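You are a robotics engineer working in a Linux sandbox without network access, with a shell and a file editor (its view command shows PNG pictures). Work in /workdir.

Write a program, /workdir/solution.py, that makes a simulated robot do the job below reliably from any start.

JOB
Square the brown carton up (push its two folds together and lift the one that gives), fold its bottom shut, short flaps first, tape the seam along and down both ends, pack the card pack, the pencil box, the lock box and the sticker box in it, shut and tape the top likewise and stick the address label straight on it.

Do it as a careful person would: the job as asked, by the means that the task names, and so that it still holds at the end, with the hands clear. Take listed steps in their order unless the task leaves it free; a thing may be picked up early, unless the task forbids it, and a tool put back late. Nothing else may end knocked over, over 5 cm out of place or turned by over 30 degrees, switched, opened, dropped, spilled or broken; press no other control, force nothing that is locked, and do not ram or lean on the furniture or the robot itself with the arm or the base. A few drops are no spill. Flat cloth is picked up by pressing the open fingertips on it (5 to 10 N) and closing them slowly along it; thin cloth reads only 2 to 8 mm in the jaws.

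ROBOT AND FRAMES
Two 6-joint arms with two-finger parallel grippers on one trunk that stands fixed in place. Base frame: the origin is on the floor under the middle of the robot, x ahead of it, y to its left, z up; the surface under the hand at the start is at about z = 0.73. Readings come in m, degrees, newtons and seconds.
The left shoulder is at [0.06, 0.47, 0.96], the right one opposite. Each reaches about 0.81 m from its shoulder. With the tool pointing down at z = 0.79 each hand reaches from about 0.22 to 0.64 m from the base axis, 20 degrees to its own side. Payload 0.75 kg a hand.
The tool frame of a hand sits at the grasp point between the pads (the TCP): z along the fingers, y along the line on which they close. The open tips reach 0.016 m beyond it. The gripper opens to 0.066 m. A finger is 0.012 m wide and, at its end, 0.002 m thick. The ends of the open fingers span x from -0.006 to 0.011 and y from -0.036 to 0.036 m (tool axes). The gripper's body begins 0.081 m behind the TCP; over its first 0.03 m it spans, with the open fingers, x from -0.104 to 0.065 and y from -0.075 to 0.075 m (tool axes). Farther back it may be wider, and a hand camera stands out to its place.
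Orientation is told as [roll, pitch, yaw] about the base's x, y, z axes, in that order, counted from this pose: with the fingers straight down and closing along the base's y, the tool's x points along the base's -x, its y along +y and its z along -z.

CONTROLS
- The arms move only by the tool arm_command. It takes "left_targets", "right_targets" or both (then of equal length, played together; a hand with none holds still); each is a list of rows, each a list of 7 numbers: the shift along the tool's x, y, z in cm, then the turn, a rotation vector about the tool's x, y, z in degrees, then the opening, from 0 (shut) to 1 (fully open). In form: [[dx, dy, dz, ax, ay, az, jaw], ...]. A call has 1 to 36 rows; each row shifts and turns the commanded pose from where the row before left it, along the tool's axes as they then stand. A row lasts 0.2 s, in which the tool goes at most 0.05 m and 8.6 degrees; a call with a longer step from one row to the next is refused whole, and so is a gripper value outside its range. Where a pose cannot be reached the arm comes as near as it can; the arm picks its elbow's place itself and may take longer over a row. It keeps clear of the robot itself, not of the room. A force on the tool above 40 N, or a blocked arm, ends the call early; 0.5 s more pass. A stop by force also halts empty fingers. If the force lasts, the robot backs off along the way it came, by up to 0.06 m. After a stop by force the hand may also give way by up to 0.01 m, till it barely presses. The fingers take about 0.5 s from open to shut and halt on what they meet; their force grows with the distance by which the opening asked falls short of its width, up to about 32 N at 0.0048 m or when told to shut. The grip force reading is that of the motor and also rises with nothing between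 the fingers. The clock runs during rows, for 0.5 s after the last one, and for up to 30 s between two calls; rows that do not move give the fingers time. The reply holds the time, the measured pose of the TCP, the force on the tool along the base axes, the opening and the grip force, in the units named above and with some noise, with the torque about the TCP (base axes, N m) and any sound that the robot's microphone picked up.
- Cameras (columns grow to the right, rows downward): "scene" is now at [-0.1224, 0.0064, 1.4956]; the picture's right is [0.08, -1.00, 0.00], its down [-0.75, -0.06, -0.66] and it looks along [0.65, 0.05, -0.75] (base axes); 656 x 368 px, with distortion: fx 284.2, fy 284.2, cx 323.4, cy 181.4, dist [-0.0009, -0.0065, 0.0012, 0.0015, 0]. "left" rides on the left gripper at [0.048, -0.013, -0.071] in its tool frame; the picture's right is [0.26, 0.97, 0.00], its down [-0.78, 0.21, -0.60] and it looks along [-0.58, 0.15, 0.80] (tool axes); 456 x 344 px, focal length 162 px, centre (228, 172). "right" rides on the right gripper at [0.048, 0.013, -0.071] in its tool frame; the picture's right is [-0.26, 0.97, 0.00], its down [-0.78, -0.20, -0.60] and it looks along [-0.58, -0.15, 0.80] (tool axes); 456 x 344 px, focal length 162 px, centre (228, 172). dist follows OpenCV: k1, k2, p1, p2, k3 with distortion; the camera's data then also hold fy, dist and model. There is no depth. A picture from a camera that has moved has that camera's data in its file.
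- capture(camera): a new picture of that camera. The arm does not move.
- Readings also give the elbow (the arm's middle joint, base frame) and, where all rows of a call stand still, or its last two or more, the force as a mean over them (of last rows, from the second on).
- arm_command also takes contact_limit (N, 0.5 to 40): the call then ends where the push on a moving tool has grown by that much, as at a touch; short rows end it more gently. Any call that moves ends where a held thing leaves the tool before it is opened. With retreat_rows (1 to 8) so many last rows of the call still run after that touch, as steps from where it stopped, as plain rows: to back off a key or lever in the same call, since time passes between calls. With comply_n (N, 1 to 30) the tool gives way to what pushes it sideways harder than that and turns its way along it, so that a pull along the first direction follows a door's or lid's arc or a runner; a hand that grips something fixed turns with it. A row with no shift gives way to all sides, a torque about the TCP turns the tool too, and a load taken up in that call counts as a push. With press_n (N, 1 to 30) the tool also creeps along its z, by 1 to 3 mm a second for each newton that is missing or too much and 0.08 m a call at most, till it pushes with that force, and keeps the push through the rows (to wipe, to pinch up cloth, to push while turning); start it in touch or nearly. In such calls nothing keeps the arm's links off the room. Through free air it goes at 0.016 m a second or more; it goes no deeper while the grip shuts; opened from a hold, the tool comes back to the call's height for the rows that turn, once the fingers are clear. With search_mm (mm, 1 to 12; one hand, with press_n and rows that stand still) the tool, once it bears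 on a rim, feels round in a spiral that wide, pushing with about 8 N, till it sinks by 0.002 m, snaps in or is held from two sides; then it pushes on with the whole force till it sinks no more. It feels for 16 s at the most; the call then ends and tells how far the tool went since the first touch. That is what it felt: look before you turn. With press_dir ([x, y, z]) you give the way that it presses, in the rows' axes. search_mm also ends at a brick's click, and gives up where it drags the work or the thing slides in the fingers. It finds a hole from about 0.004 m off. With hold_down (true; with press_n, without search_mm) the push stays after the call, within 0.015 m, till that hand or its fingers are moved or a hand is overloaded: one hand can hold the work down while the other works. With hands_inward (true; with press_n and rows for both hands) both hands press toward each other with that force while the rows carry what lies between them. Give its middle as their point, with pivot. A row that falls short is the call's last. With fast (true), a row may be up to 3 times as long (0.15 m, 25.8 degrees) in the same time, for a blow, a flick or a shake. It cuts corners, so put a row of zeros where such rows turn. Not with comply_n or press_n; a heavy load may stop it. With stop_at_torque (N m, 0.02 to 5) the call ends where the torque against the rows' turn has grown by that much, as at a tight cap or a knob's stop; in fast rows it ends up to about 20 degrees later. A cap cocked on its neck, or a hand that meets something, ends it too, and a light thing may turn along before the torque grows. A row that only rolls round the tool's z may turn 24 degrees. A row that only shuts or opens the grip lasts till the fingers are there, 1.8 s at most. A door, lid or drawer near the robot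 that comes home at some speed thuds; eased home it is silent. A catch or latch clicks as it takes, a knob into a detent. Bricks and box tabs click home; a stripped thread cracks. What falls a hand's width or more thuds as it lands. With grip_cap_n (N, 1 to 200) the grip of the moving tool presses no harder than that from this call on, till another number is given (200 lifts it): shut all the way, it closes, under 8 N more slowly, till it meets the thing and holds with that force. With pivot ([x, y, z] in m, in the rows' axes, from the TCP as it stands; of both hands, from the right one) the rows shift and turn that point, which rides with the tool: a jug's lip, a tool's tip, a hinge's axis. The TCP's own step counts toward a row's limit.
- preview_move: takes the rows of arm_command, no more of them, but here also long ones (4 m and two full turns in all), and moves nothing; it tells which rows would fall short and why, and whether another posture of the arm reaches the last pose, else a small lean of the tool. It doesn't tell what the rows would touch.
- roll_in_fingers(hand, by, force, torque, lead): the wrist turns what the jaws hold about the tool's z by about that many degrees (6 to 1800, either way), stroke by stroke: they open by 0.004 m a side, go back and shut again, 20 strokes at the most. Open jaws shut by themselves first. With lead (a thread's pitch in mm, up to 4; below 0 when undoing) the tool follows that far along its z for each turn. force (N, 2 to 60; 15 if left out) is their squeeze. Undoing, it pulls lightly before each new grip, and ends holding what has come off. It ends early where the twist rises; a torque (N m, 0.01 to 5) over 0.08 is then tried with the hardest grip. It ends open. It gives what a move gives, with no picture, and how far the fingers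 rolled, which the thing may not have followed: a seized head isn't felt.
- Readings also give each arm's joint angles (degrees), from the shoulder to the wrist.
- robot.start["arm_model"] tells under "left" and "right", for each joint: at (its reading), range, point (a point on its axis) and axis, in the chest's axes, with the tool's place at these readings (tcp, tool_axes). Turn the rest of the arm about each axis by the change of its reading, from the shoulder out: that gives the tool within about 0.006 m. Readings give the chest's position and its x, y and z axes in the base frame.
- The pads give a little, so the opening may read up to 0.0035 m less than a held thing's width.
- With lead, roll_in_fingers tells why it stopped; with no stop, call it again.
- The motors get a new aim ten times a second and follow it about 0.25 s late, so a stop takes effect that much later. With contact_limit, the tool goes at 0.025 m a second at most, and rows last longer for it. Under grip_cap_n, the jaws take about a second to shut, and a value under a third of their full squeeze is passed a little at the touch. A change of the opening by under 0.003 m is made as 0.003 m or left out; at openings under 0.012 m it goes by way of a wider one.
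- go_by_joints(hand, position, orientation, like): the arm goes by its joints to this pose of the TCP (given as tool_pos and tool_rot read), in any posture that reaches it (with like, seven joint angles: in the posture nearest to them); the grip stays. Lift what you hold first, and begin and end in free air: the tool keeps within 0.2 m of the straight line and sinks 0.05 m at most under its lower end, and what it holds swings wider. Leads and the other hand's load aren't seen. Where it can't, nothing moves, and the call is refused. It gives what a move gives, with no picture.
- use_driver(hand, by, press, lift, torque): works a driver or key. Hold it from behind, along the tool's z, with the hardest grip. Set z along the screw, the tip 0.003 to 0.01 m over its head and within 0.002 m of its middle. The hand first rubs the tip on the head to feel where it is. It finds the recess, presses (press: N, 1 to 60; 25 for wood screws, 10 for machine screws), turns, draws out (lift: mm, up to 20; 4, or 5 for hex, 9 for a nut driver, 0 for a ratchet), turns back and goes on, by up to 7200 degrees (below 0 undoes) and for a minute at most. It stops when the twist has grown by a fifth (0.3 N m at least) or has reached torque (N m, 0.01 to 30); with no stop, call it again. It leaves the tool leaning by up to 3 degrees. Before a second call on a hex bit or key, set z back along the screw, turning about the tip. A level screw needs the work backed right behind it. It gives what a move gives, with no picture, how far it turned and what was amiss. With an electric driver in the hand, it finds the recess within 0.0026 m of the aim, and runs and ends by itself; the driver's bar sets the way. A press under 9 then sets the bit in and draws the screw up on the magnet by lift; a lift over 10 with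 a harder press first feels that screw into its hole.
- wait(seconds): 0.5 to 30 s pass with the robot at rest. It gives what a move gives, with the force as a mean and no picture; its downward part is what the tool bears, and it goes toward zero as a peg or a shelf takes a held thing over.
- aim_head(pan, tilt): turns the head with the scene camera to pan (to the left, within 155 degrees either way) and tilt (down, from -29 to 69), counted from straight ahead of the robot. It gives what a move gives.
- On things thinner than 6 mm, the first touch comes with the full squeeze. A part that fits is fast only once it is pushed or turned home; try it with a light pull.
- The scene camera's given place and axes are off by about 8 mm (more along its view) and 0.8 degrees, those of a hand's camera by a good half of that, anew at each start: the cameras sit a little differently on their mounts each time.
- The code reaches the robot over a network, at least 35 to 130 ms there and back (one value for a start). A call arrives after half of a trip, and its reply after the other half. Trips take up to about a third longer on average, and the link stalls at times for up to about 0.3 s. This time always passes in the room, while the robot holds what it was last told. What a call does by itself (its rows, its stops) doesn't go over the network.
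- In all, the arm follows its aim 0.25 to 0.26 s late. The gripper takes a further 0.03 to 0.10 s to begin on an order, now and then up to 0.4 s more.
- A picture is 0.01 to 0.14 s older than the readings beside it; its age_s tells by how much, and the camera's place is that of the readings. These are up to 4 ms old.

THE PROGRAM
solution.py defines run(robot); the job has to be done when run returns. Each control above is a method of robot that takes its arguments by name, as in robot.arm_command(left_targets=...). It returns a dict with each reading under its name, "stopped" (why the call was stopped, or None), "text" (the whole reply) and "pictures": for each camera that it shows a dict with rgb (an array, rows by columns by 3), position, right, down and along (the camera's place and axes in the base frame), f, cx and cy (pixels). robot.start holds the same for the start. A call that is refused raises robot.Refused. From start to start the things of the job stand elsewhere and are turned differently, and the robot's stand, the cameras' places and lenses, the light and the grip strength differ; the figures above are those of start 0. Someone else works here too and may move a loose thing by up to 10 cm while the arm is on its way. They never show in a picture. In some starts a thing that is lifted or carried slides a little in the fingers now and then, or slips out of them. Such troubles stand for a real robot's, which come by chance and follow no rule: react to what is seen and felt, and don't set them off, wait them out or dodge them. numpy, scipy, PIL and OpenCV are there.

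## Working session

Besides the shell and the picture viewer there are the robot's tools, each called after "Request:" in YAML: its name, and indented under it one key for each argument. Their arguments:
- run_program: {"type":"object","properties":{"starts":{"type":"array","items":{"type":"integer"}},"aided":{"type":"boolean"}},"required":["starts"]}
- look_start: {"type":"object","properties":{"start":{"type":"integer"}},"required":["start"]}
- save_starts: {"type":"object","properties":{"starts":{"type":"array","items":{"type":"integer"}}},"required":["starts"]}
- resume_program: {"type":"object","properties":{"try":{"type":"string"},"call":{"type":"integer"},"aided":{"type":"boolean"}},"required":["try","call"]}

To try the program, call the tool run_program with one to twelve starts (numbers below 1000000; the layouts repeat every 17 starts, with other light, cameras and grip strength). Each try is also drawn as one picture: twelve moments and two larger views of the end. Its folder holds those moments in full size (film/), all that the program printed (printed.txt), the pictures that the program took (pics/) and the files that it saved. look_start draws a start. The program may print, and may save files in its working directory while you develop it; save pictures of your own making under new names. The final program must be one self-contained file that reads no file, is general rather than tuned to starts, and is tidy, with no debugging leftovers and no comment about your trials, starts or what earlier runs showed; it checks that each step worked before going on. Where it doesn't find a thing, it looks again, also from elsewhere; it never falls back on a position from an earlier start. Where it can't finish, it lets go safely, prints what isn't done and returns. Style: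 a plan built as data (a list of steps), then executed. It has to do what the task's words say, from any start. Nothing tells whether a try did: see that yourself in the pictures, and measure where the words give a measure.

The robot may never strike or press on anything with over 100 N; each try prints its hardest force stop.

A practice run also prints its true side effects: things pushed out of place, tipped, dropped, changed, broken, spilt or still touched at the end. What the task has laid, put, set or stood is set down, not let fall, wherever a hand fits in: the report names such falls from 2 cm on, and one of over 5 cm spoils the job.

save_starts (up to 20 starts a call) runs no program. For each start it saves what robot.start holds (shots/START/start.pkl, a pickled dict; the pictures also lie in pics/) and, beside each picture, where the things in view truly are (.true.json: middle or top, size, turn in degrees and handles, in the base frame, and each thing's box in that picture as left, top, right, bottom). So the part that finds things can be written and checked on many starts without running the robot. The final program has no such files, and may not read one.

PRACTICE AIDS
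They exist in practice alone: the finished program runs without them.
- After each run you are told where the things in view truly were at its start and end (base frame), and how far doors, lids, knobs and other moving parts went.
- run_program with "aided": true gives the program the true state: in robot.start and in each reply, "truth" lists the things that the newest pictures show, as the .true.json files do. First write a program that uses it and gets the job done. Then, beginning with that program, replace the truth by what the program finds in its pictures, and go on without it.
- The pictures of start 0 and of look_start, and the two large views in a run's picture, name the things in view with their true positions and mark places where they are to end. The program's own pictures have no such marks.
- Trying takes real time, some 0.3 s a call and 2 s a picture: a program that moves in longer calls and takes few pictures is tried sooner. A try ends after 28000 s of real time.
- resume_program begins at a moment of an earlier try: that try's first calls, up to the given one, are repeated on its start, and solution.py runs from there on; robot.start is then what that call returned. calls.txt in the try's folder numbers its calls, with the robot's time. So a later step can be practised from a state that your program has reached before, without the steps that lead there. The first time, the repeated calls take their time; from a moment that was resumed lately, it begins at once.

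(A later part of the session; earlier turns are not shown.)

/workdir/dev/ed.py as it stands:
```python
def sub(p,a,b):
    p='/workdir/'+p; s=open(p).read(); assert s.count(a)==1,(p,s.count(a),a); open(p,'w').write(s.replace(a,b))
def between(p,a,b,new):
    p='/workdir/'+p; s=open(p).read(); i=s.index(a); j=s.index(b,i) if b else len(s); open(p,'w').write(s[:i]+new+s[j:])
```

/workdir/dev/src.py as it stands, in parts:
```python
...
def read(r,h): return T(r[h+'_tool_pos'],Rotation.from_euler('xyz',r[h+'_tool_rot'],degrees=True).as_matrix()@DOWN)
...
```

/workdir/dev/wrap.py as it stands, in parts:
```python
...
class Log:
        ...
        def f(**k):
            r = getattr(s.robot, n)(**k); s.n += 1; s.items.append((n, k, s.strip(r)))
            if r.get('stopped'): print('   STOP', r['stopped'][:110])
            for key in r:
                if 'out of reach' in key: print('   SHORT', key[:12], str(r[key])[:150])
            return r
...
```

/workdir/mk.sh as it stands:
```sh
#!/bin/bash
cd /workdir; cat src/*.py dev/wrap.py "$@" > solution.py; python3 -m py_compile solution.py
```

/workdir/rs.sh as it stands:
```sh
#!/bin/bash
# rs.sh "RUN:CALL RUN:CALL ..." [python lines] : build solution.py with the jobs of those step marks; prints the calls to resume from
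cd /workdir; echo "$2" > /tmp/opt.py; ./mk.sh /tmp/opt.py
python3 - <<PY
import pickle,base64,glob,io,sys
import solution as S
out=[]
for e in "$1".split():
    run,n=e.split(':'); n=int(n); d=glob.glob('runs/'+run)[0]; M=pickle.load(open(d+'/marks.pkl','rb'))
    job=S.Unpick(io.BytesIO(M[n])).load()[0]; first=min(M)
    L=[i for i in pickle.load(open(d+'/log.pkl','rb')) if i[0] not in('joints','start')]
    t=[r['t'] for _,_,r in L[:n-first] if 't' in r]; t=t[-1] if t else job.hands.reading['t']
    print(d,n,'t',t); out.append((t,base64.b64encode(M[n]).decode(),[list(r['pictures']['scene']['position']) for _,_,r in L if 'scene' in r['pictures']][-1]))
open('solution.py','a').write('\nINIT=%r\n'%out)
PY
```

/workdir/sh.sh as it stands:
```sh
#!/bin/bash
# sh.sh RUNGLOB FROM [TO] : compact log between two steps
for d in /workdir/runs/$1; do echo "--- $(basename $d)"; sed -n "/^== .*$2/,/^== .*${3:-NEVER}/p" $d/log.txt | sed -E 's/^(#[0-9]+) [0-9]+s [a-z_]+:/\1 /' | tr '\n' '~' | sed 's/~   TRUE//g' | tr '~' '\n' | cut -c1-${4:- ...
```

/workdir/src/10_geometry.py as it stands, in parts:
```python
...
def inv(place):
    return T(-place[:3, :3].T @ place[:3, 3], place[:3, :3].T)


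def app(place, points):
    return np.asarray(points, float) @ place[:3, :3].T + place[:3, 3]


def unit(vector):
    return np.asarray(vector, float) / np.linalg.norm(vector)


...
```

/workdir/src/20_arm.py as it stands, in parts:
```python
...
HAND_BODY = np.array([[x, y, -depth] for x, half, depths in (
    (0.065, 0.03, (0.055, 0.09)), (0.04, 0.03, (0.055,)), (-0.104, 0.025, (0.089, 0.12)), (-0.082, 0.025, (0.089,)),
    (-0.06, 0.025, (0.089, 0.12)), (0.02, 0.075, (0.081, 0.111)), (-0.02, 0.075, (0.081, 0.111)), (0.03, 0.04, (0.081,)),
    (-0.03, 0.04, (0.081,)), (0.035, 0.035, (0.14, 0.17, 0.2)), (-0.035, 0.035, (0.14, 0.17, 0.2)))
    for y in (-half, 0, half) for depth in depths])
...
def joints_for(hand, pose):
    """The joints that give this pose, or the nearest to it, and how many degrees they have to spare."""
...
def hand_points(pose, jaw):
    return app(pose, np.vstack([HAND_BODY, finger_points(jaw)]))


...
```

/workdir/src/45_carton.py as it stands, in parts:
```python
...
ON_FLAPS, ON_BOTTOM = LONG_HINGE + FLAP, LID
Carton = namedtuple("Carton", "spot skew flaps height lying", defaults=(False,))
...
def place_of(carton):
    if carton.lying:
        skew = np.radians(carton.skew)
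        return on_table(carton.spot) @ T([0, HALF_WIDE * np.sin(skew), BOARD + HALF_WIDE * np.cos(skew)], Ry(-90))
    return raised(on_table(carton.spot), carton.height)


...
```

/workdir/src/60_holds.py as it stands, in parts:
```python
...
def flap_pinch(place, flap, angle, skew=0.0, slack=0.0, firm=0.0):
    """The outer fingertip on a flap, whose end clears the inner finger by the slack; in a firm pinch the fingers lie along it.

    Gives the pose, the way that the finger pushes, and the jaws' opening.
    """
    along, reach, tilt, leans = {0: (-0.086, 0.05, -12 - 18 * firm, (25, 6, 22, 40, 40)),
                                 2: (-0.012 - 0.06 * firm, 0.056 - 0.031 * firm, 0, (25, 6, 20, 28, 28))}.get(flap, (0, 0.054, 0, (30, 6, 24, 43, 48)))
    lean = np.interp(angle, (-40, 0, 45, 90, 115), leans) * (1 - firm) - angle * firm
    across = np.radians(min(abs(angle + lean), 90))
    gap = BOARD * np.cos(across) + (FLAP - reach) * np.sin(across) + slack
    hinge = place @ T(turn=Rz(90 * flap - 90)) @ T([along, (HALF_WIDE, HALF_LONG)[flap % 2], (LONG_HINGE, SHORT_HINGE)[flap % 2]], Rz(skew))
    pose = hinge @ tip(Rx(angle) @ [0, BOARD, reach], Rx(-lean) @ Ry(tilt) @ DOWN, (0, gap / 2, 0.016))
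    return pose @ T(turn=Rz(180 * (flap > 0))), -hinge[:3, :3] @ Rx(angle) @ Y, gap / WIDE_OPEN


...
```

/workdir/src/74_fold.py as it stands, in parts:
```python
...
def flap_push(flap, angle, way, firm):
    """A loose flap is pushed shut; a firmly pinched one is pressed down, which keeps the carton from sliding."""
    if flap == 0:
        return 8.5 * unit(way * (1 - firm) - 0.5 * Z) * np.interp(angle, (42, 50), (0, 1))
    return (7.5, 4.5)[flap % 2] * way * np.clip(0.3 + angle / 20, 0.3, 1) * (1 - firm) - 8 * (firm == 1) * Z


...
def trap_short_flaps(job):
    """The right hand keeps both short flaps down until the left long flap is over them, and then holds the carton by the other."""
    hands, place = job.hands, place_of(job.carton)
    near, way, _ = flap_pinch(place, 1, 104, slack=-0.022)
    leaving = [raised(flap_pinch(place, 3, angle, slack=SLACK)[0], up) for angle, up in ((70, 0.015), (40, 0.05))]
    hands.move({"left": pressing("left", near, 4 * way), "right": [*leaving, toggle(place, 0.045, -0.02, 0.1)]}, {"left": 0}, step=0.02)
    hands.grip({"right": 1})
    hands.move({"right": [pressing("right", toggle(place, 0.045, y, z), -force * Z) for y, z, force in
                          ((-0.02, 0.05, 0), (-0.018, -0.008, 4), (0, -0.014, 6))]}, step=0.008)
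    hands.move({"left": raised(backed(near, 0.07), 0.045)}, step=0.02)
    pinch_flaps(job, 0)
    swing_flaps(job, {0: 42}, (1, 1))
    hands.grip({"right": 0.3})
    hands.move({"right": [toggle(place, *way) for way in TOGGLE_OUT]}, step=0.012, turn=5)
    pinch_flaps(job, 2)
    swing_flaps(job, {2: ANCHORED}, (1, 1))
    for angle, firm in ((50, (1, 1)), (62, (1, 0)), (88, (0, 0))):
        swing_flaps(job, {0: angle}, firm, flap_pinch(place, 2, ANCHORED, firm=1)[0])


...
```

View /workdir/v/a.png

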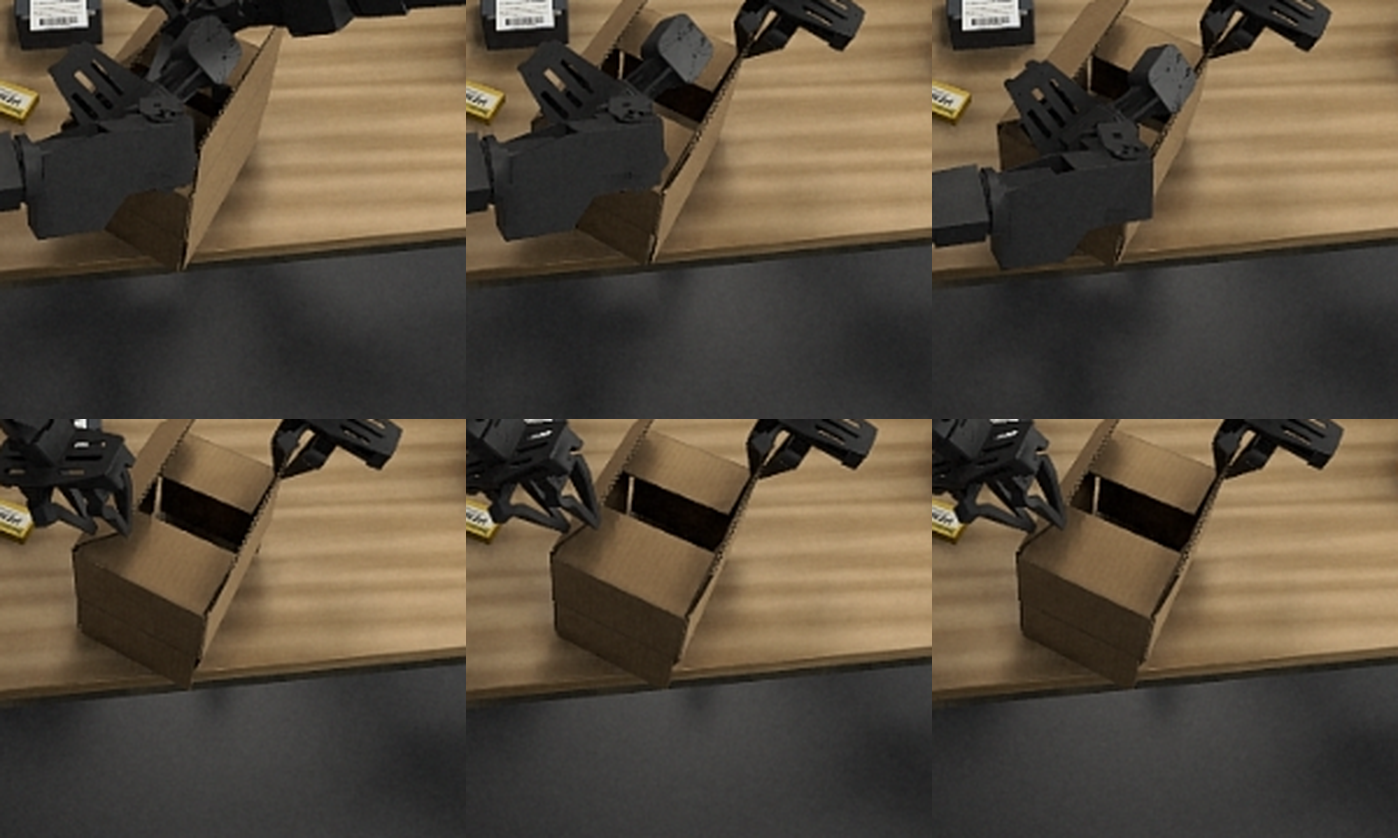

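```bash
cd /workdir && cat src/45_carton.py; sed -n 50,90p src/20_arm.py; grep -n "def hand_points" -A22 src/*.py | cut -d- -f3- | head -40
```

```text
# ---------------------------------------------------------------- the opened carton

# Its place is the middle of its four walls: y along the seam toward the near end, x toward the left long wall.
HALF_WIDE, HALF_LONG, FLAP = 0.075, 0.105, 0.076
SHORT_HINGE, LONG_HINGE, LID, BOARD = 0.042, 0.046, 0.049, 0.004
ON_FLAPS, ON_BOTTOM = LONG_HINGE + FLAP, LID
Carton = namedtuple("Carton", "spot skew flaps height lying", defaults=(False,))
OPEN, SHUT = (0.0,) * 4, (90.0,) * 4  # the upper flaps: left, near, right, far; inward counts up


def place_of(carton):
    if carton.lying:
        skew = np.radians(carton.skew)
        return on_table(carton.spot) @ T([0, HALF_WIDE * np.sin(skew), BOARD + HALF_WIDE * np.cos(skew)], Ry(-90))
    return raised(on_table(carton.spot), carton.height)


def panels_of(carton, like=None):
    """Walls and flaps as parallelograms, each beginning with its hinge; without the short flaps if the long ones cover them in the like state."""
    covered_up = min((like or carton).flaps[::2]) >= 75
    across, along = HALF_WIDE * Rz(carton.skew)[:, 0] + BOARD / 2 * X, (HALF_LONG + BOARD / 2) * Y
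    corners = np.array([across - along, across + along, along - across, -across - along])
    panels = []
    for k, angle in enumerate(np.radians(carton.flaps)):
        start, end, hinge = corners[k], corners[(k + 1) % 4], (LONG_HINGE, SHORT_HINGE)[k % 2] * Z
        run = unit(end - start)
        panels.append([start - hinge, end - hinge, end + hinge, start + hinge])
        swings = [(hinge, np.cos(angle) * Z + np.sin(angle) * np.cross(Z, run))] if not (k % 2 and covered_up) else []
        for level, way in swings + ([(-hinge, -Z)] if carton.height == ON_FLAPS else []):
            a, b = start + level + BOARD * run * (k % 2), end + level - BOARD * run * (k % 2)
            panels.append([a, b, b + FLAP * way, a + FLAP * way])
    return app(place_of(carton), panels)


def carton_shape(carton, like=None):
    panels = panels_of(carton, like)
    return outline(panels), panels


def carton_fit(views, carton, shift=0.01, skew=1.0, flaps=3.0):
    """How well the carton fits the views near this state, and the state that fits best; the numbers tell how sure this one is."""
    state = lambda values: carton._replace(spot=values[:3], skew=values[3], flaps=tuple(values[4:]))
    fit = Fit(views, lambda values: carton_shape(state(values), carton), [*carton.spot, carton.skew, *carton.flaps],
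              [shift, shift, shift * 400, skew, *np.broadcast_to(flaps, 4)])
    smooth = views[0].share(views[0].smooth, panels_of(state(fit.values)))
    return fit.score * (fit.seen >= 20) * min(1, smooth / 0.22), state(fit.values)


def carton_box(carton):
    place = on_table(carton.spot)
    points = app(inv(place), panels_of(carton).reshape(-1, 3))
    low, high = points.min(0), points.max(0)
    return place @ T((low + high) / 2 * [1, 1, 0]), (*(high - low + BOARD)[:2], high[2] + BOARD)


    roll, bend, spin = np.degrees([np.arctan2(rest[1, 2], rest[0, 2]), np.arccos(np.clip(rest[2, 2], -1, 1)),
                                   np.arctan2(rest[2, 1], -rest[2, 0])])
    joints = np.array([side * waist, lean - ELBOW_BEND, elbow + ELBOW_BEND, side * roll, bend, side * spin])
    spare = min((joints - JOINT_RANGE[:, 0]).min(), (JOINT_RANGE[:, 1] - joints).min(), (0.602 - reach) * 600)
    return joints, spare


def joint_torques(hand, joints, force, on_tool):
    """What a force on a point of the tool does to the joints."""
    pose, points, axes = chain(hand, joints)
    return np.cross(axes, app(pose, on_tool) - points) @ np.asarray(force, float)


def pressing(hand, pose, push, on_tool=(0, 0, 0.016)):
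    """The aim that keeps the soft arm at this pose while it pushes with this force."""
    joints, spare = joints_for(hand, pose)
    if spare < -3:
        return pose
    return pose_at(hand, joints + (JOINT_GIVE + JOINT_FLEX) * joint_torques(hand, joints, push, on_tool))


def finger_points(jaw):
    half = jaw * WIDE_OPEN / 2
    return np.array([[x * (0.006 + 0.28 * back), side * (half + 0.003 + 0.27 * back), 0.016 - back]
                     for back in np.linspace(0, 0.072, 5) for x in (-1, 1) for side in (-1, 1)])


def hand_points(pose, jaw):
    return app(pose, np.vstack([HAND_BODY, finger_points(jaw)]))


def forearm_points(hand, joints):
    elbow, wrist = chain(hand, joints)[1][2:4]
    return elbow + (wrist - elbow) * np.linspace(0, 1, 9)[:, None]


def off_the_robot(points):
    """How far points keep from the plate that the arms stand on."""
    return np.maximum(points[..., 0] - 0.185, points[..., 2] - 0.86).min()


src/20_arm.py:77:def hand_points(pose, jaw):
    return app(pose, np.vstack([HAND_BODY, finger_points(jaw)]))


def forearm_points(hand, joints):
    elbow, wrist = chain(hand, joints)[1][2:4]
    return elbow + (wrist - elbow) * np.linspace(0, 1, 9)[:, None]


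def off_the_robot(points):
    """How far points keep from the plate that the arms stand on."""
    return np.maximum(points[..., 0] - 0.185, points[..., 2] - 0.86).min()
```

```bash
cd /workdir && grep -n "HAND_BODY" -A3 src/20_arm.py | head -8; cat > dev/t32.py <<'E'
exec(open('/workdir/dev/src.py').read())
for spot in ([.37,-.115,55],[.39,-.08,62],[.36,-.11,48],[.39,-.11,51]):
  c=Carton(np.array(spot),0.,(50,85,-12,85),ON_FLAPS); P=place_of(c)
  R=flap_pinch(P,2,-15,firm=1)[0]
  for a in (42,50,54,58,62):
    pose=flap_pinch(P,0,a,firm=1)[0]; pts=app(inv(P),hand_points(pose,0.05)); n=len(HAND_BODY)
    inside=(np.abs(pts[:,0])<.1)&(np.abs(pts[:,1])<.11)
    j,sp=joints_for('left',pose)
    low=pts[:n][np.argsort(pts[:n,2])[:2]]; f=pts[n:]; 
    flap2=np.array([[-.075-.076*s*np.sin(np.radians(12)),y,.046+.076*s] for s in np.linspace(0,1,9) for y in np.linspace(-.105,.105,22)])
    print(spot,a,'spare',round(sp),j.round(),'lowest body',(low*1000).round().tolist(),'finger',(f[f[:,2].argmin()]*1000).round(),'to flap2',round(cdist(pts,flap2).min()*1000),'to R',round(cdist(hand_points(pose,.05),hand_points(R,.05)).min()*1000))
E
python3 dev/t32.py
```

```text
12:HAND_BODY = np.array([[x, y, -depth] for x, half, depths in (
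13-    (0.065, 0.03, (0.055, 0.09)), (0.04, 0.03, (0.055,)), (-0.104, 0.025, (0.089, 0.12)), (-0.082, 0.025, (0.089,)),
14-    (-0.06, 0.025, (0.089, 0.12)), (0.02, 0.075, (0.081, 0.111)), (-0.02, 0.075, (0.081, 0.111)), (0.03, 0.04, (0.081,)),
15-    (-0.03, 0.04, (0.081,)), (0.035, 0.035, (0.14, 0.17, 0.2)), (-0.035, 0.035, (0.14, 0.17, 0.2)))
--
78:    return app(pose, np.vstack([HAND_BODY, finger_points(jaw)]))
79-
80-
[0.37, -0.115, 55] 42 spare 23 [ 79.  45.  55. -50.  86.  39.] lowest body [[1.0, 178.0, 86.0], [-62.0, 152.0, 89.0]] finger [42. 91. 79.] to flap2 17 to R 57
[0.37, -0.115, 55] 50 spare 16 [ 81.  51.  48. -55.  92.  36.] lowest body [[-67.0, 152.0, 70.0], [-4.0, 178.0, 75.0]] finger [37. 91. 74.] to flap2 12 to R 57
[0.37, -0.115, 55] 54 spare 13 [ 81.  54.  45. -58.  95.  33.] lowest body [[-68.0, 152.0, 60.0], [-5.0, 178.0, 70.0]] finger [35. 91. 71.] to flap2 13 to R 56
[0.37, -0.115, 55] 58 spare 10 [ 82.  57.  41. -61.  97.  31.] lowest body [[-69.0, 152.0, 50.0], [-86.0, 117.0, 60.0]] finger [34. 91. 69.] to flap2 3 to R 56
[0.37, -0.115, 55] 62 spare 7 [ 83.  61.  38. -64. 100.  29.] lowest body [[-69.0, 152.0, 40.0], [-86.0, 117.0, 49.0]] finger [32. 91. 66.] to flap2 3 to R 56
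[0.39, -0.08, 62] 42 spare 26 [ 77.  44.  58. -49.  89.  43.] lowest body [[1.0, 178.0, 86.0], [-62.0, 152.0, 89.0]] finger [42. 91. 79.] to flap2 17 to R 57
[0.39, -0.08, 62] 50 spare 19 [ 79.  50.  51. -54.  95.  39.] lowest body [[-67.0, 152.0, 70.0], [-4.0, 178.0, 75.0]] finger [37. 91. 74.] to flap2 12 to R 57
[0.39, -0.08, 62] 54 spare 16 [ 79.  53.  47. -57.  98.  37.] lowest body [[-68.0, 152.0, 60.0], [-5.0, 178.0, 70.0]] finger [35. 91. 71.] to flap2 13 to R 56
[0.39, -0.08, 62] 58 spare 12 [ 80.  56.  44. -59. 101.  35.] lowest body [[-69.0, 152.0, 50.0], [-86.0, 117.0, 60.0]] finger [34. 91. 69.] to flap2 3 to R 56
[0.39, -0.08, 62] 62 spare 9 [ 81.  59.  40. -62. 103.  32.] lowest body [[-69.0, 152.0, 40.0], [-86.0, 117.0, 49.0]] finger [32. 91. 66.] to flap2 3 to R 56
[0.36, -0.11, 48] 42 spare 32 [ 79.  38.  68. -52.  77.  39.] lowest body [[1.0, 178.0, 86.0], [-62.0, 152.0, 89.0]] finger [42. 91. 79.] to flap2 17 to R 57
[0.36, -0.11, 48] 50 spare 27 [ 81.  43.  64. -57.  82.  38.] lowest body [[-67.0, 152.0, 70.0], [-4.0, 178.0, 75.0]] finger [37. 91. 74.] to flap2 12 to R 57
[0.36, -0.11, 48] 54 spare 25 [ 82.  45.  62. -60.  85.  37.] lowest body [[-68.0, 152.0, 60.0], [-5.0, 178.0, 70.0]] finger [35. 91. 71.] to flap2 13 to R 56
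[0.36, -0.11, 48] 58 spare 22 [ 82.  48.  60. -62.  87.  36.] lowest body [[-69.0, 152.0, 50.0], [-86.0, 117.0, 60.0]] finger [34. 91. 69.] to flap2 3 to R 56
[0.36, -0.11, 48] 62 spare 20 [ 83.  50.  58. -65.  89.  35.] lowest body [[-69.0, 152.0, 40.0], [-86.0, 117.0, 49.0]] finger [32. 91. 66.] to flap2 3 to R 56
[0.39, -0.11, 51] 42 spare 28 [ 76.  42.  61. -51.  79.  37.] lowest body [[1.0, 178.0, 86.0], [-62.0, 152.0, 89.0]] finger [42. 91. 79.] to flap2 17 to R 57
[0.39, -0.11, 51] 50 spare 23 [ 78.  47.  57. -57.  84.  35.] lowest body [[-67.0, 152.0, 70.0], [-4.0, 178.0, 75.0]] finger [37. 91. 74.] to flap2 12 to R 57
[0.39, -0.11, 51] 54 spare 21 [ 79.  49.  54. -59.  87.  34.] lowest body [[-68.0, 152.0, 60.0], [-5.0, 178.0, 70.0]] finger [35. 91. 71.] to flap2 13 to R 56
[0.39, -0.11, 51] 58 spare 18 [ 80.  52.  52. -62.  89.  33.] lowest body [[-69.0, 152.0, 50.0], [-86.0, 117.0, 60.0]] finger [34. 91. 69.] to flap2 3 to R 56
[0.39, -0.11, 51] 62 spare 16 [ 80.  54.  50. -65.  91.  31.] lowest body [[-69.0, 152.0, 40.0], [-86.0, 117.0, 49.0]] finger [32. 91. 66.] to flap2 3 to R 56
```

```bash
cd /workdir && python3 - <<'E'
exec(open('/workdir/dev/ed.py').read())
sub('src/60_holds.py','-12 - 18 * firm','-12 - 21 * firm')
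sub('src/74_fold.py','((50, (1, 1)), (62, (1, 0)), (88, (0, 0)))','((57, (1, 1)), (67, (1, 0)), (88, (0, 0)))')
sub('src/74_fold.py','return 8.5 * unit(','return 9.5 * unit(')
E
python3 dev/t32.py | grep -E ' (54|58) spare' | cut -c1-170; grep -m1 "bottom's long" runs/121_start62/log.txt; ./rs.sh "121_start58:142 121_start55:109 121_start62:114" "PROBE={'swing_flaps'}; once('fold'); STOP='take'" 2>&1 | tail -3
```

```text
[0.37, -0.115, 55] 54 spare 19 [ 82.  51.  51. -59.  91.  36.] lowest body [[-65.0, 156.0, 58.0], [-1.0, 179.0, 67.0]] finger [36. 91. 71.] to flap2 14 to R 63
[0.37, -0.115, 55] 58 spare 16 [ 82.  54.  48. -62.  93.  34.] lowest body [[-66.0, 156.0, 48.0], [-84.0, 122.0, 59.0]] finger [34. 91. 69.] to flap2 2 to R 64
[0.39, -0.08, 62] 54 spare 20 [ 80.  50.  53. -58.  94.  40.] lowest body [[-65.0, 156.0, 58.0], [-1.0, 179.0, 67.0]] finger [36. 91. 71.] to flap2 14 to R 63
[0.39, -0.08, 62] 58 spare 17 [ 80.  53.  50. -61.  97.  38.] lowest body [[-66.0, 156.0, 48.0], [-84.0, 122.0, 59.0]] finger [34. 91. 69.] to flap2 2 to R 64
[0.36, -0.11, 48] 54 spare 27 [ 82.  43.  67. -62.  81.  40.] lowest body [[-65.0, 156.0, 58.0], [-1.0, 179.0, 67.0]] finger [36. 91. 71.] to flap2 14 to R 63
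[0.36, -0.11, 48] 58 spare 24 [ 83.  46.  65. -64.  84.  39.] lowest body [[-66.0, 156.0, 48.0], [-84.0, 122.0, 59.0]] finger [34. 91. 69.] to flap2 2 to R 64
[0.39, -0.11, 51] 54 spare 23 [ 79.  47.  60. -61.  83.  37.] lowest body [[-65.0, 156.0, 58.0], [-1.0, 179.0, 67.0]] finger [36. 91. 71.] to flap2 14 to R 63
[0.39, -0.11, 51] 58 spare 21 [ 80.  49.  58. -64.  86.  36.] lowest body [[-66.0, 156.0, 48.0], [-84.0, 122.0, 59.0]] finger [34. 91. 69.] to flap2 2 to R 64
== 114 [7] fold the bottom's long flaps
runs/121_start58 142 t 269.6
runs/121_start55 109 t 228.5
runs/121_start62 114 t 215.0
```

Request:
resume_program:
  try: "121_start58"
  call: 142
  aided: true

```text
start 58: the program ran to its end; ended at 336 s after 38 calls; force stops 0; side effects: parcel back bottom is still touched; parcel front bottom is still touched; picture: runs/126_start58/film.png
truly, at the start (base frame, m): brown carton middle [0.437, -0.225, 0.732], turned -90.0 degrees; card pack middle [0.388, -0.025, 0.742], turned -67.0 degrees; brown carton inside top [0.397, -0.225, 0.808], turned -90.0 degrees; pencil box middle [0.51, -0.033, 0.739], turned 86.0 degrees; lock box middle [0.345, 0.16, 0.746], turned -77.0 degrees; sticker box middle [0.44, 0.176, 0.744], turned -127.0 degrees; address label middle [0.58, 0.01, 0.806], turned -90.0 degrees; label feeder middle [0.633, 0.01, 0.767], turned -90.0 degrees; brown carton left bottom flap middle [0.357, -0.195, 0.738], turned to 0.0 degrees (shut 90.0, open 0.0); brown carton front bottom flap middle [0.353, -0.225, 0.732], turned to 0.0 degrees (shut 90.0, open 0.0); brown carton left wall middle [0.437, -0.195, 0.738], turned to 2.0 degrees (shut 90.0, open 0.0); brown carton back bottom flap middle [0.353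, -0.375, 0.741], turned to 0.0 degrees (shut 90.0, open 0.0); brown carton back wall middle [0.437, -0.375, 0.741], turned to 178.0 degrees (shut 90.0, open 0.0); brown carton left top flap middle [0.517, -0.195, 0.738], turned to 0.0 degrees (shut 90.0, open 0.0); brown carton front top flap middle [0.521, -0.225, 0.732], turned to 0.0 degrees (shut 90.0, open 0.0); brown carton back top flap middle [0.521, -0.375, 0.741], turned to 0.0 degrees (shut 90.0, open 0.0)
truly, at the end (base frame, m): brown carton middle [0.316, -0.179, 0.851], turned -33.0 degrees; card pack middle [0.54, 0.235, 0.742], turned -178.0 degrees; brown carton inside top [0.357, -0.115, 0.891], turned -33.0 degrees; pencil box middle [0.491, 0.098, 0.739], turned 61.0 degrees; lock box middle [0.365, 0.249, 0.746], turned -180.0 degrees; sticker box middle [0.44, 0.176, 0.744], turned -127.0 degrees; address label middle [0.58, 0.01, 0.806], turned -90.0 degrees; brown carton left bottom flap middle [0.301, -0.081, 0.893], turned to 90.0 degrees (shut 90.0, open 0.0); brown carton front bottom flap middle [0.336, -0.147, 0.899], turned to 86.7 degrees (shut 90.0, open 0.0); brown carton back bottom flap middle [0.383, -0.086, 0.897], turned to 90.3 degrees (shut 90.0, open 0.0); brown carton left wall middle [0.27, -0.058, 0.851], turned to 87.4 degrees (shut 90.0, open 0.0); brown carton back wall middle [0.404, -0.053, 0.851], turned to 92.6 degrees (shut 90.0, open 0.0); brown carton right bottom flap middle [0.418, -0.152, 0.893], turned to 90.0 degrees (shut 90.0, open 0.0); brown carton left top flap middle [0.27, -0.058, 0.771], turned to -0.5 degrees (shut 90.0, open 0.0); brown carton right wall middle [0.45, -0.174, 0.851], turned to 87.4 degrees (shut 90.0, open 0.0); brown carton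 front top flap middle [0.318, -0.175, 0.768], turned to 7.4 degrees (shut 90.0, open 0.0)
truly, parts that move: brown carton left bottom flap turns from 90 (shut) to 0 (open) degrees: 0 at the start, 0 to 111.9 on the way, 90 at the end; brown carton front bottom flap turns from 90 (shut) to 0 (open) degrees: 0 at the start, -12 to 90.3 on the way, 86.7 at the end; brown carton left wall turns from 90 (shut) to 0 (open) degrees: 2 at the start, 2 to 89.4 on the way, 87.4 at the end; brown carton back bottom flap turns from 90 (shut) to 0 (open) degrees: 0 at the start, -1.4 to 90.3 on the way, 90.3 at the end; brown carton back wall turns from 90 (shut) to 0 (open) degrees: 178 at the start, 90.6 to 178 on the way, 92.6 at the end; brown carton left top flap turns from 90 (shut) to 0 (open) degrees: 0 at the start, -0.5 to 0 on the way, -0.5 at the end; brown carton front top flap turns from 90 (shut) to 0 (open) degrees: 0 at the start, 0 to 10.3 on the way, 7.4 at the end; brown carton back top flap turns from 90 (shut) to 0 (open) degrees: 0 at the start, -2.4 to 1.4 on the way, 1.4 at the end
```

```bash
cd /workdir && ./sh.sh '126_*' "long" NEVER 200 | grep -E 'swing|STOP|Trouble|OWN'
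```

```text
#150 swing_flaps l 312,-30,946 e 0,3,-0 F -2,13,0 g 3.0 |   BBF=38 FTF=2 LBF=105 LW=87 RBF=115 at 357,-111,851 yaw 54
#157 swing_flaps r 381,-230,933 e 7,2,8 F 6,4,6 g 2.7 |   BBF=38 FBF=-11 LBF=84 LW=88 RBF=88 at 362,-113,854 yaw 55
#159 swing_flaps l 305,-43,931 e 5,-5,23 F 2,2,12 g 2.7 | r 381,-231,933 e 6,1,7 F 5,4,6 g 2.7 |   BBF=58 FBF=-12 FTF=4 LBF=87 LW=89 RBF=88 at 361,-114,851 yaw 54
#161 swing_flaps l 310,-41,934 e 10,3,12 F 4,-1,7 g 39.6 | r 380,-232,932 e 5,-3,5 F -1,-3,3 g 2.7 |   BBF=75 FBF=-11 FTF=8 LBF=88 LW=88 RBF=89 at 358,-117,851 yaw 56
#163 swing_flaps l 312,-42,926 e 7,-2,23 F 1,4,18 g 38.1 | r 380,-234,931 e 5,-2,6 F 3,1,8 g 2.7 |   BBF=90 FBF=-10 FTF=10 LBF=90 LW=88 RBF=90 at 357,-120,851 yaw 56
#166 swing_flaps r 339,-186,970 e 3,-4,-2 F -2,-3,-3 g 18.6 | l 317,-36,916 e 9,-8,36 F 0,4,25 g 5.1 |   BBF=90 BTF=-2 FBF=5 LBF=90 LW=87 RBF=90 at 357,-120,851 yaw 57
#168 swing_flaps r 359,-155,965 e 2,-4,-1 F -2,-4,5 g 30.6 | l 317,-35,916 e 16,-4,36 F -1,8,25 g 5.7 |   BBF=90 FBF=35 LBF=90 LW=87 RBF=90 at 358,-120,851 yaw 57
#170 swing_flaps r 373,-134,919 e 4,1,7 F -2,-2,14 g 33.6 | l 319,-34,915 e 9,-8,37 F -1,5,27 g 5.1 |   BBF=90 FBF=90 FTF=9 LBF=90 LW=87 RBF=90 at 359,-118,851 yaw 57
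   OWN at 365,-118,57 skew -1 flaps 90,90,90,90
```

```bash
cd /workdir && cat src/70_boxes.py src/65_job.py
```

```text
# ---------------------------------------------------------------- picking and placing the small boxes

def jaw_for(name):
    return min(1.0, (ITEMS[name].size[1] + 0.018) / WIDE_OPEN)


def turns_of(name):
    size = ITEMS[name].size
    return (0, 90, 180, 270) if size[0] == size[1] else (0, 180)


def grip_room(job, name, hand, pose):
    """The room that a hand has round this grip of a box, and on its way out; up to 12 mm counts."""
    hands = job.hands
    if hands.spare(hand, pose) < 3:
        return -1.0
    return min(0.012, hands.clearance(hand, [pose, backed(pose, 0.02), backed(pose, 0.045)], jaw_for(name), (name,)))


def packing_way(hands, place, name, grip):
    """The left hand's poses with a box over the carton, between its flaps, and at its place in it."""
    y, under = STACKS[name]
    stack = stack_place(place, y, ITEMS[under].size[2] if under else 0)
    inside = stack @ T(turn=Rz(180 - spot_of(grip)[2])) @ grip
    return [hands.hovering("left", shifted(inside, 0.008 * stack[:3, 0]), TABLE + 0.2 - inside[2, 3]), raised(inside, 0.05), inside]


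def packing_grip(job, name, spot):
    """A nearly upright grip of the left hand that leaves the hand's body in the middle of the carton; None if there is none."""
    stands = job.carton and job.carton.height == ON_BOTTOM
    carton = job.carton if stands else Carton(job.chosen["packing"], 0.0, (SPREAD, 0, SPREAD, 0), ON_BOTTOM)
    for pitch in (6, 10, 3, 15, 0):
        along = min(abs(STACKS[name][0]) - 0.0195 - 0.0016 * pitch, 0.02, ITEMS[name].size[0] / 2 - 0.013)
        for grip in (item_grip(turn, pitch, along) for turn in turns_of(name)):
            pose = on_table(spot) @ grip
            if grip_room(job, name, "left", pose) > 0.008 and box_distance(hand_points(pose, 1), *carton_box(carton)).min() > 0.008:
                if min(job.hands.spare("left", pose) for pose in packing_way(job.hands, place_of(carton), name, grip)) > (0 if stands else -4):
                    return grip


def take(job, name, choose):
    """Picks a box up; choose gives the hand and the grip for its spot."""
    hands = job.hands
    job.look_for(name, "left")
    for _ in range(5):
        spot, size = job.spots[name], ITEMS[name].size
        hand, grip, *more = choose()
        hands.travel({hand: hands.hovering(hand, backed(on_table(spot) @ grip, 0.045), 0.02)}, {hand: jaw_for(name)})
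        pose = job.sight(hand, name)
        turn = wrap(job.spots[name][2] - spot[2], 360 / len(turns_of(name)))
        if np.linalg.norm(job.spots[name][:2] - spot[:2]) > 0.012 or abs(turn) > 10 or ITEMS[name].size != size:
            continue
        pose = pose @ T(turn=Rz(spot[2] + turn - job.spots[name][2])) @ grip
        hands.travel({hand: backed(pose, 0.04)}, ignore=(name,))
        hands.settle(hand)
        hands.move({hand: pose}, step=0.012)
        hands.settle(hand, within=0.003)
        hands.grip({hand: 0}, 12)
        if abs(hands.gap(hand) - ITEMS[name].size[1] + 0.002) < 0.004:
            job.carried = (hand, name, pose, job.spots[name])
            job.note(name, None)
            hands.load[hand] = Load(0.8, np.zeros(3), box_points(inv(grip), ITEMS[name].size))
            hands.move({hand: [raised(pose, 0.006), raised(backed(pose, 0.04), 0.006)]}, step=0.015)
            return hand, grip, *more
        hands.grip({hand: jaw_for(name)})
        hands.move({hand: backed(pose, 0.05)}, step=0.015)
    raise Trouble(f"the {name} would not be gripped")


def still_holding(job, hand, name):
    if job.hands.gap(hand) < ITEMS[name].size[1] - 0.012:
        job.hands.load[hand] = NO_LOAD
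        raise Trouble(f"the {name} has slipped out of the fingers")


def set_down(job, hand, name, pose):
    """Lowers a held box from just over its place until it bears on something, and lets go."""
    hands = job.hands
    still_holding(job, hand, name)
    hands.settle(hand)
    hands.move({hand: pressing(hand, raised(pose, -0.002), -4 * Z)}, step=0.008)
    hands.load[hand], job.carried = NO_LOAD, None
    hands.grip({hand: jaw_for(name)})


def best_grips(job, name, spot):
    """The hands and grips that can take a box from this spot, the roomiest first."""
    grips = [(hand, item_grip(turn, pitch, along), abs(pitch) + 200 * abs(along)) for hand in SIDE for turn in turns_of(name)
             for pitch in (0, 15, -15, 30, -30, 42, -42) for along in ((0,) if ITEMS[name].size[0] < 0.08 else (0, 0.02, -0.02))]
    rated = [(grip_room(job, name, hand, on_table(spot) @ grip) - 0.00002 * cost, hand, grip) for hand, grip, cost in grips]
    return [(hand, grip) for room, hand, grip in sorted(rated, key=lambda entry: -entry[0]) if room > 0.002]


def gap_round(job, name, spot):
    """How far a box at this spot keeps from the other things."""
    outline = box_points(on_table(spot), ITEMS[name].size, 0.025)
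    return min(box_distance(outline, *box).min() for other, boxes in job.hands.room.items() if other != name for box in boxes)


def parking_plan(job, name):
    """A hand, a grip and a spot out of the way where the left hand can take the box for packing."""
    grips, size = best_grips(job, name, job.spots[name]), ITEMS[name].size

    def free_spots(xs, ys, reserved):
        merits = []
        for spot in map(np.array, itertools.product(xs, ys, (0, 30, 60, 90, 120, 150))):
            inside = job.on_top(rectangle(on_table(spot), size))
            if inside > 0.012 and box_distance(reserved, on_table(spot), size).min() > 0.016:
                gap = gap_round(job, name, spot)
                if gap > 0.016:
                    merits.append((min(gap, 0.03) + min(inside, 0.02) + 0.02 * spot[1] - 0.03 * max(gap - 0.04, 0), spot))
        return [spot for _, spot in sorted(merits, key=lambda pair: -pair[0])]

    areas = ((np.arange(0.24, 0.62, 0.015), np.arange(0.08, 0.46, 0.015), job.reserved()),
             (np.arange(0.26, 0.46, 0.02), np.arange(-0.06, 0.14, 0.02), np.zeros((1, 3))))
    for area in areas if grips else ():
        for spot in free_spots(*area)[:150]:
            if packing_grip(job, name, spot) is not None or area is areas[1] and any(hand == "left" for hand, _ in best_grips(job, name, spot)):
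                for hand, grip in grips[:12]:
                    for turn in (0, 180):
                        if grip_room(job, name, hand, on_table(spot + [0, 0, turn]) @ grip) > 0.01:
                            return hand, grip, spot + [0, 0, turn]
    raise Trouble(f"there is no grip and no free place for the {name}")


def put_down(job, hand, name, pose, spot):
    hands = job.hands
    hands.travel({hand: raised(pose, 0.02)})
    set_down(job, hand, name, pose)
    job.note(name, spot)
    hands.move({hand: backed(pose, 0.05)}, step=0.02)
    if hand == "right":
        hands.rest(hand)


def dragging_plan(job, name):
    """A hand and its poses on top of a box that draw it to a spot nearby from which it can be taken."""
    hands, here, size = job.hands, job.spots[name], ITEMS[name].size
    touches = [(hand, tip([*here[:2], TABLE + size[2]], Rz(turn) @ Ry(pitch) @ DOWN))
               for hand in SIDE for pitch in (0, 15, -15, 30, -30, 40, -40) for turn in range(0, 360, 20)]
    touches = [(hand, pose) for hand, pose in touches if hands.clearance(hand, [raised(pose, -0.005), raised(pose, 0.03)], 0.4, [name]) > 0.012]
    least = min(gap_round(job, name, here) - 0.002, 0.008)
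    for far, angle in itertools.product((0.04, 0.06, 0.09, 0.12), range(0, 360, 30)):
        by = far * Rz(angle)[:, 0]
        free = all(gap_round(job, name, here + by * share) > least for share in shares(4)) and job.on_top(rectangle(on_table(here + by), size)) > 0
        if free and touches and all(best_grips(job, name, here + by * share) for share in (1, 0.7)):
            room = lambda touch: min(0.025, hands.clearance(touch[0], [touch[1], shifted(touch[1], by)], 0.4, [name])) - 0.02 * touch[1][2, 2]
            hand, pose = max(touches, key=room)
            if hands.clearance(hand, [pose, shifted(pose, by)], 0.4, [name]) > 0.012:
                return hand, pose, by
    raise Trouble(f"there is no grip for the {name} and no room to draw it")


def drag(job, name):
    hands = job.hands
    job.look_for(name, "left")
    hand, pose, by = dragging_plan(job, name)
    hands.travel({hand: raised(pose, 0.03)}, {hand: 0.4})
    hands.settle(hand)
    hands.move({hand: [pose, pressing(hand, pose, -7 * Z), pressing(hand, shifted(pose, by), 3 * unit(by) - 7 * Z)]}, step=0.008)
    hands.move({hand: raised(hands.at(hand), 0.04)}, step=0.015)
    job.note(name, job.spots[name] + by)
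    hands.rest(hand)
    job.look_for(name, "left")


def park(job, name):
    if not best_grips(job, name, job.spots[name]):
        drag(job, name)
    if in_the_way(job, name):
        hand, grip, spot = take(job, name, lambda: parking_plan(job, name))
        put_down(job, hand, name, on_table(spot) @ grip, spot)


def parkable(job, name):
    try:
        return bool((parking_plan if best_grips(job, name, job.spots[name]) else dragging_plan)(job, name))
    except Trouble:
        return False


def in_the_way(job, name):
    """2 if a box lies where the carton and the hands will be, 1 if it lies where it cannot be taken for packing, else 0."""
    return 2 if box_distance(job.reserved(), *job.hands.room[name][0]).min() < 0.01 else int(packing_grip(job, name, job.spots[name]) is None)


def make_room(job):
    """Moves the small boxes aside that lie where the carton and the hands will be."""
    job.hands.rest()
    views = [job.hands.view("scene")]
    for name in ITEMS:
        spot = find(views, name)
        if name not in job.spots or spot is not None and np.linalg.norm((spot - job.spots[name])[:2]) > 0.025:
            job.look_for(name, *SIDE)
    for _ in range(8):
        awkward = sorted(((in_the_way(job, name), job.spots[name][1], name) for name in ITEMS), reverse=True)
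        name = next((name for need, _, name in awkward if need and parkable(job, name)), None)
        if name is None:
            break
        park(job, name)
    if any(box_distance(job.reserved(), *job.hands.room[name][0]).min() < 0.001 for name in ITEMS):
        raise Trouble("the small boxes could not be moved out of the way")


# ---------------------------------------------------------------- what is known of the table

THINGS = ("flat", "gun", "feeder", *ITEMS)
UNSEEN = {"things": [(on_table([0.45, 0, 0]), (0.56, 1.4, 0.08))], "leaflet": [(on_table([0.7, -0.2, 0]), (0.22, 0.6, 0.3))]}


class Job:
    def __init__(self, robot):
        self.hands = Hands(robot)
        self.hands.room = dict(UNSEEN)
        self.spots, self.chosen = {}, {}
        self.creased = self.held_shut = self.taped = False  # how far the carton's upper side has got
        self.maybe = []  # the states in which a trouble may leave the carton
        self.table = self.carton = self.carried = self.gun_home = self.gun_hold = self.label_yaw = None

    def note(self, name, spot):
        """Takes down where a thing lies; None when it has left the table."""
        if spot is None:
            self.spots.pop(name, None)
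            self.hands.room.pop(name, None)
        else:
            self.spots[name], self.hands.room[name] = np.array(spot, float), boxes_of(name, spot)

    def note_carton(self, carton=None, **changes):
        self.carton = (carton or self.carton)._replace(**changes)
        self.hands.room["carton"] = [carton_box(self.carton)]

    def outlooks(self, *free):
        """Sets of views: from where the cameras are, then with the free hands at other places."""
        yield [self.hands.view(name) for name in ("scene", *free)]
        for k in (None, 1, 3, 5):
            try:
                self.hands.travel({hand: pose_at(hand, REST[hand] if k is None else SURVEY[hand][k]) for hand in free})
            except Trouble:
                continue
            yield [self.hands.view(name) for name in ("scene", *free)]

    def look_for(self, name, *free):
        """A thing that turns up far from where it was has to be seen there twice."""
        last = self.spots.get(name)
        expected = [] if last is None else [(last, 0.14)]
        for views in self.outlooks(*free):
            spot = find(views, name, last)
            if spot is not None:
                if any(np.linalg.norm((spot - other)[:2]) < within for other, within in expected):
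                    self.note(name, spot)
                    return spot
                expected.append((spot, 0.025))
        raise Trouble(f"the {name} is nowhere to be seen")

    def sight(self, hand, name):
        """The place in which a hand will meet a thing, as its camera sees it from close by. A box may have tumbled onto another side."""
        view, spot, item = self.hands.view(hand), self.spots[name], ITEMS.get(name)
        fit = lambda shape, turn=0: Fit([view], lambda values: shape(values[:3]), [*spot[:2], spot[2] + turn, 0], (0.008, 0.008, 4, 0.005),
                                        lambda values: [raised(view.place, values[3])])
        merit = lambda fit: fit.score * (fit.seen + 2) / max(fit.seen + 0.5, 6)
        best = fit(partial(shape_of, name))
        for size, turn in itertools.product(item.ways_to_lie(), range(0, 180, 15)) if item and merit(best) < 0.8 else ():
            other = fit(lambda spot: box_shape(on_table(spot), size), turn)
            if merit(other) > max(0.83, merit(best)):
                best, item.size = other, size
        if merit(best) < 0.65:
            return on_table(self.look_for(name, hand))
        self.note(name, best.values[:3])
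        return raised(on_table(best.values[:3]), -best.values[3])

    def see_carton(self, *cameras, **doubts):
        return self.fit_carton([self.hands.view(name) for name in ("scene", *cameras)], **doubts)

    def fit_carton(self, views, **doubts):
        """Makes the carton's last state more exact; False if it isn't there."""
        score, carton = carton_fit(views, self.carton, **doubts)
        if score > 0.4:
            self.note_carton(carton)
        return score > 0.4

    def confirm_carton(self):
        """For the moment before a touch: the carton may have been moved while the hands were on their way."""
        if carton_fit([self.hands.view("scene")], self.carton, 0.004, 2, 4)[0] < 0.4:
            raise Trouble("the carton is not where it was")

    def find_carton(self, *states):
        """Looks for the carton all round where it was, in its last state or one of these."""
        views = [self.hands.view(name) for name in ("scene", *SIDE)]
        steps = np.arange(-5, 6) * 0.035
        guesses = [state._replace(spot=np.add(state.spot, move)) for state in (self.carton, *states)
                   for move in itertools.product(steps, steps, range(-60, 61, 20))]
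        far = lambda carton: np.linalg.norm((carton.spot - self.carton.spot) / (1, 1, 500))
        guesses.sort(key=lambda carton: 0.4 * far(carton) - views[0].share(views[0].smooth, panels_of(carton)))
        fittest = lambda fits: max(fits, key=lambda fit: fit[0])
        fits = [carton_fit(views[:1], carton, 0.016, 5, 12) for carton in (self.carton, *states, *guesses[:50])]
        best = fittest(carton_fit(views, carton, 0.006, 4, 8) for _, carton in sorted(fits, key=lambda fit: -fit[0])[:6])
        for state, move in itertools.product((self.carton, *states), ((0, 0), (0.04, 0), (-0.04, 0), (0, 0.04), (0, -0.04))):
            best = fittest([best, carton_fit(views, state._replace(spot=best[1].spot + [*move, 0]), 0.016, 5, 12)])
        for flap, angle in itertools.product((0, 2, 1, 3), (-25, 0, 25, 50, 70)):
            score, bent = carton_fit(views, best[1]._replace(flaps=np.where(np.arange(4) == flap, angle, best[1].flaps)), 0.004, 2, 8)
            best = (score, bent) if score > best[0] + 0.03 else best
        if best[0] < 0.45:
            raise Trouble("the carton is nowhere to be seen")
        self.note_carton(best[1]._replace(flaps=SHUT) if self.taped else best[1])

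    def on_top(self, points):
        """How far points keep inside the table's edge."""
        return (app(inv(self.table), points)[:, :2] * [1, -1]).min()

    def room_at(self, drawn, spot):
        """The room that a sketch laid at a spot leaves to each thing and to the robot's own limits."""
        place = on_table(spot)
        points = app(place, drawn.points)
        room = {name: min(box_distance(points, *box).min() for box in self.hands.room[name]) for name in self.spots if name != "flat"}
        room["reach"] = 0.003 * min(self.hands.spare(hand, place @ pose) for hand, pose in drawn.poses)
        room["robot"] = min(off_the_robot(hand_points(place @ pose, 1)) for _, pose in drawn.poses) + 0.012
        room["table"] = self.on_top(app(place, drawn.feet))
        return room

    def merit(self, drawn, spot):
        """Up to 2 cm of room counts; a box that has to be moved aside costs a little."""
        room = self.room_at(drawn, spot)
        fixed = np.minimum([value for name, value in room.items() if name not in ITEMS], 0.02)
        return fixed.min() + 0.1 * fixed.sum() - 0.0015 * sum(room.get(name, 1) < 0.012 for name in ITEMS)

    def choose(self, stage, xs, ys, turns, cost=lambda spot: 0):
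        spots = map(np.array, itertools.product(xs, ys, turns))
        self.chosen[stage] = max(spots, key=lambda spot: self.merit(SKETCHES[stage], spot) - cost(spot))

    def reserved(self):
        """Points that the coming stages will take up, down at the small boxes' height."""
        coming = self.chosen if not self.carton or self.carton.lying else ("working", "packing")
        places = [(on_table(self.chosen[stage]), SKETCHES[stage]) for stage in coming]
        if "flat" in self.spots:
            places.append((mix(on_table(self.spots["flat"]), on_table(self.chosen["popping"]), 0.5), sketch([], [box_points(FLAT_MIDDLE, FLAT_SIZE)], None)))
        return np.vstack([app(place, drawn.points[drawn.points[:, 2] < 0.055]) for place, drawn in places])


def survey(job):
    """Finds all things, and tunes the arms and cameras to them."""
    hands = job.hands
    hands.call("aim_head", pan=-6, tilt=50)
    hands.rest()
    views = [hands.view("scene")]
    for stations in zip(*SURVEY.values()):
        hands.travel({hand: pose_at(hand, joints) for hand, joints in zip(SIDE, stations)})
        views += [hands.view(hand) for hand in SIDE]
    spots = {name: spot for name in THINGS for spot in [find(views[:1], name)] if spot is not None}
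    spots = tune(hands, views, spots)
    job.table = find_table(views[0])
    spots.update(feeder=find(views[:1], "feeder"), leaflet=find_leaflet(views[0]))
    for name in THINGS:
        if spots.get(name) is None:
            spots[name] = job.look_for(name, *SIDE)
    hands.room = {"leaflet": UNSEEN["leaflet"]} if spots["leaflet"] is None else {}
    for name, spot in spots.items():
        job.note(name, spot)
```

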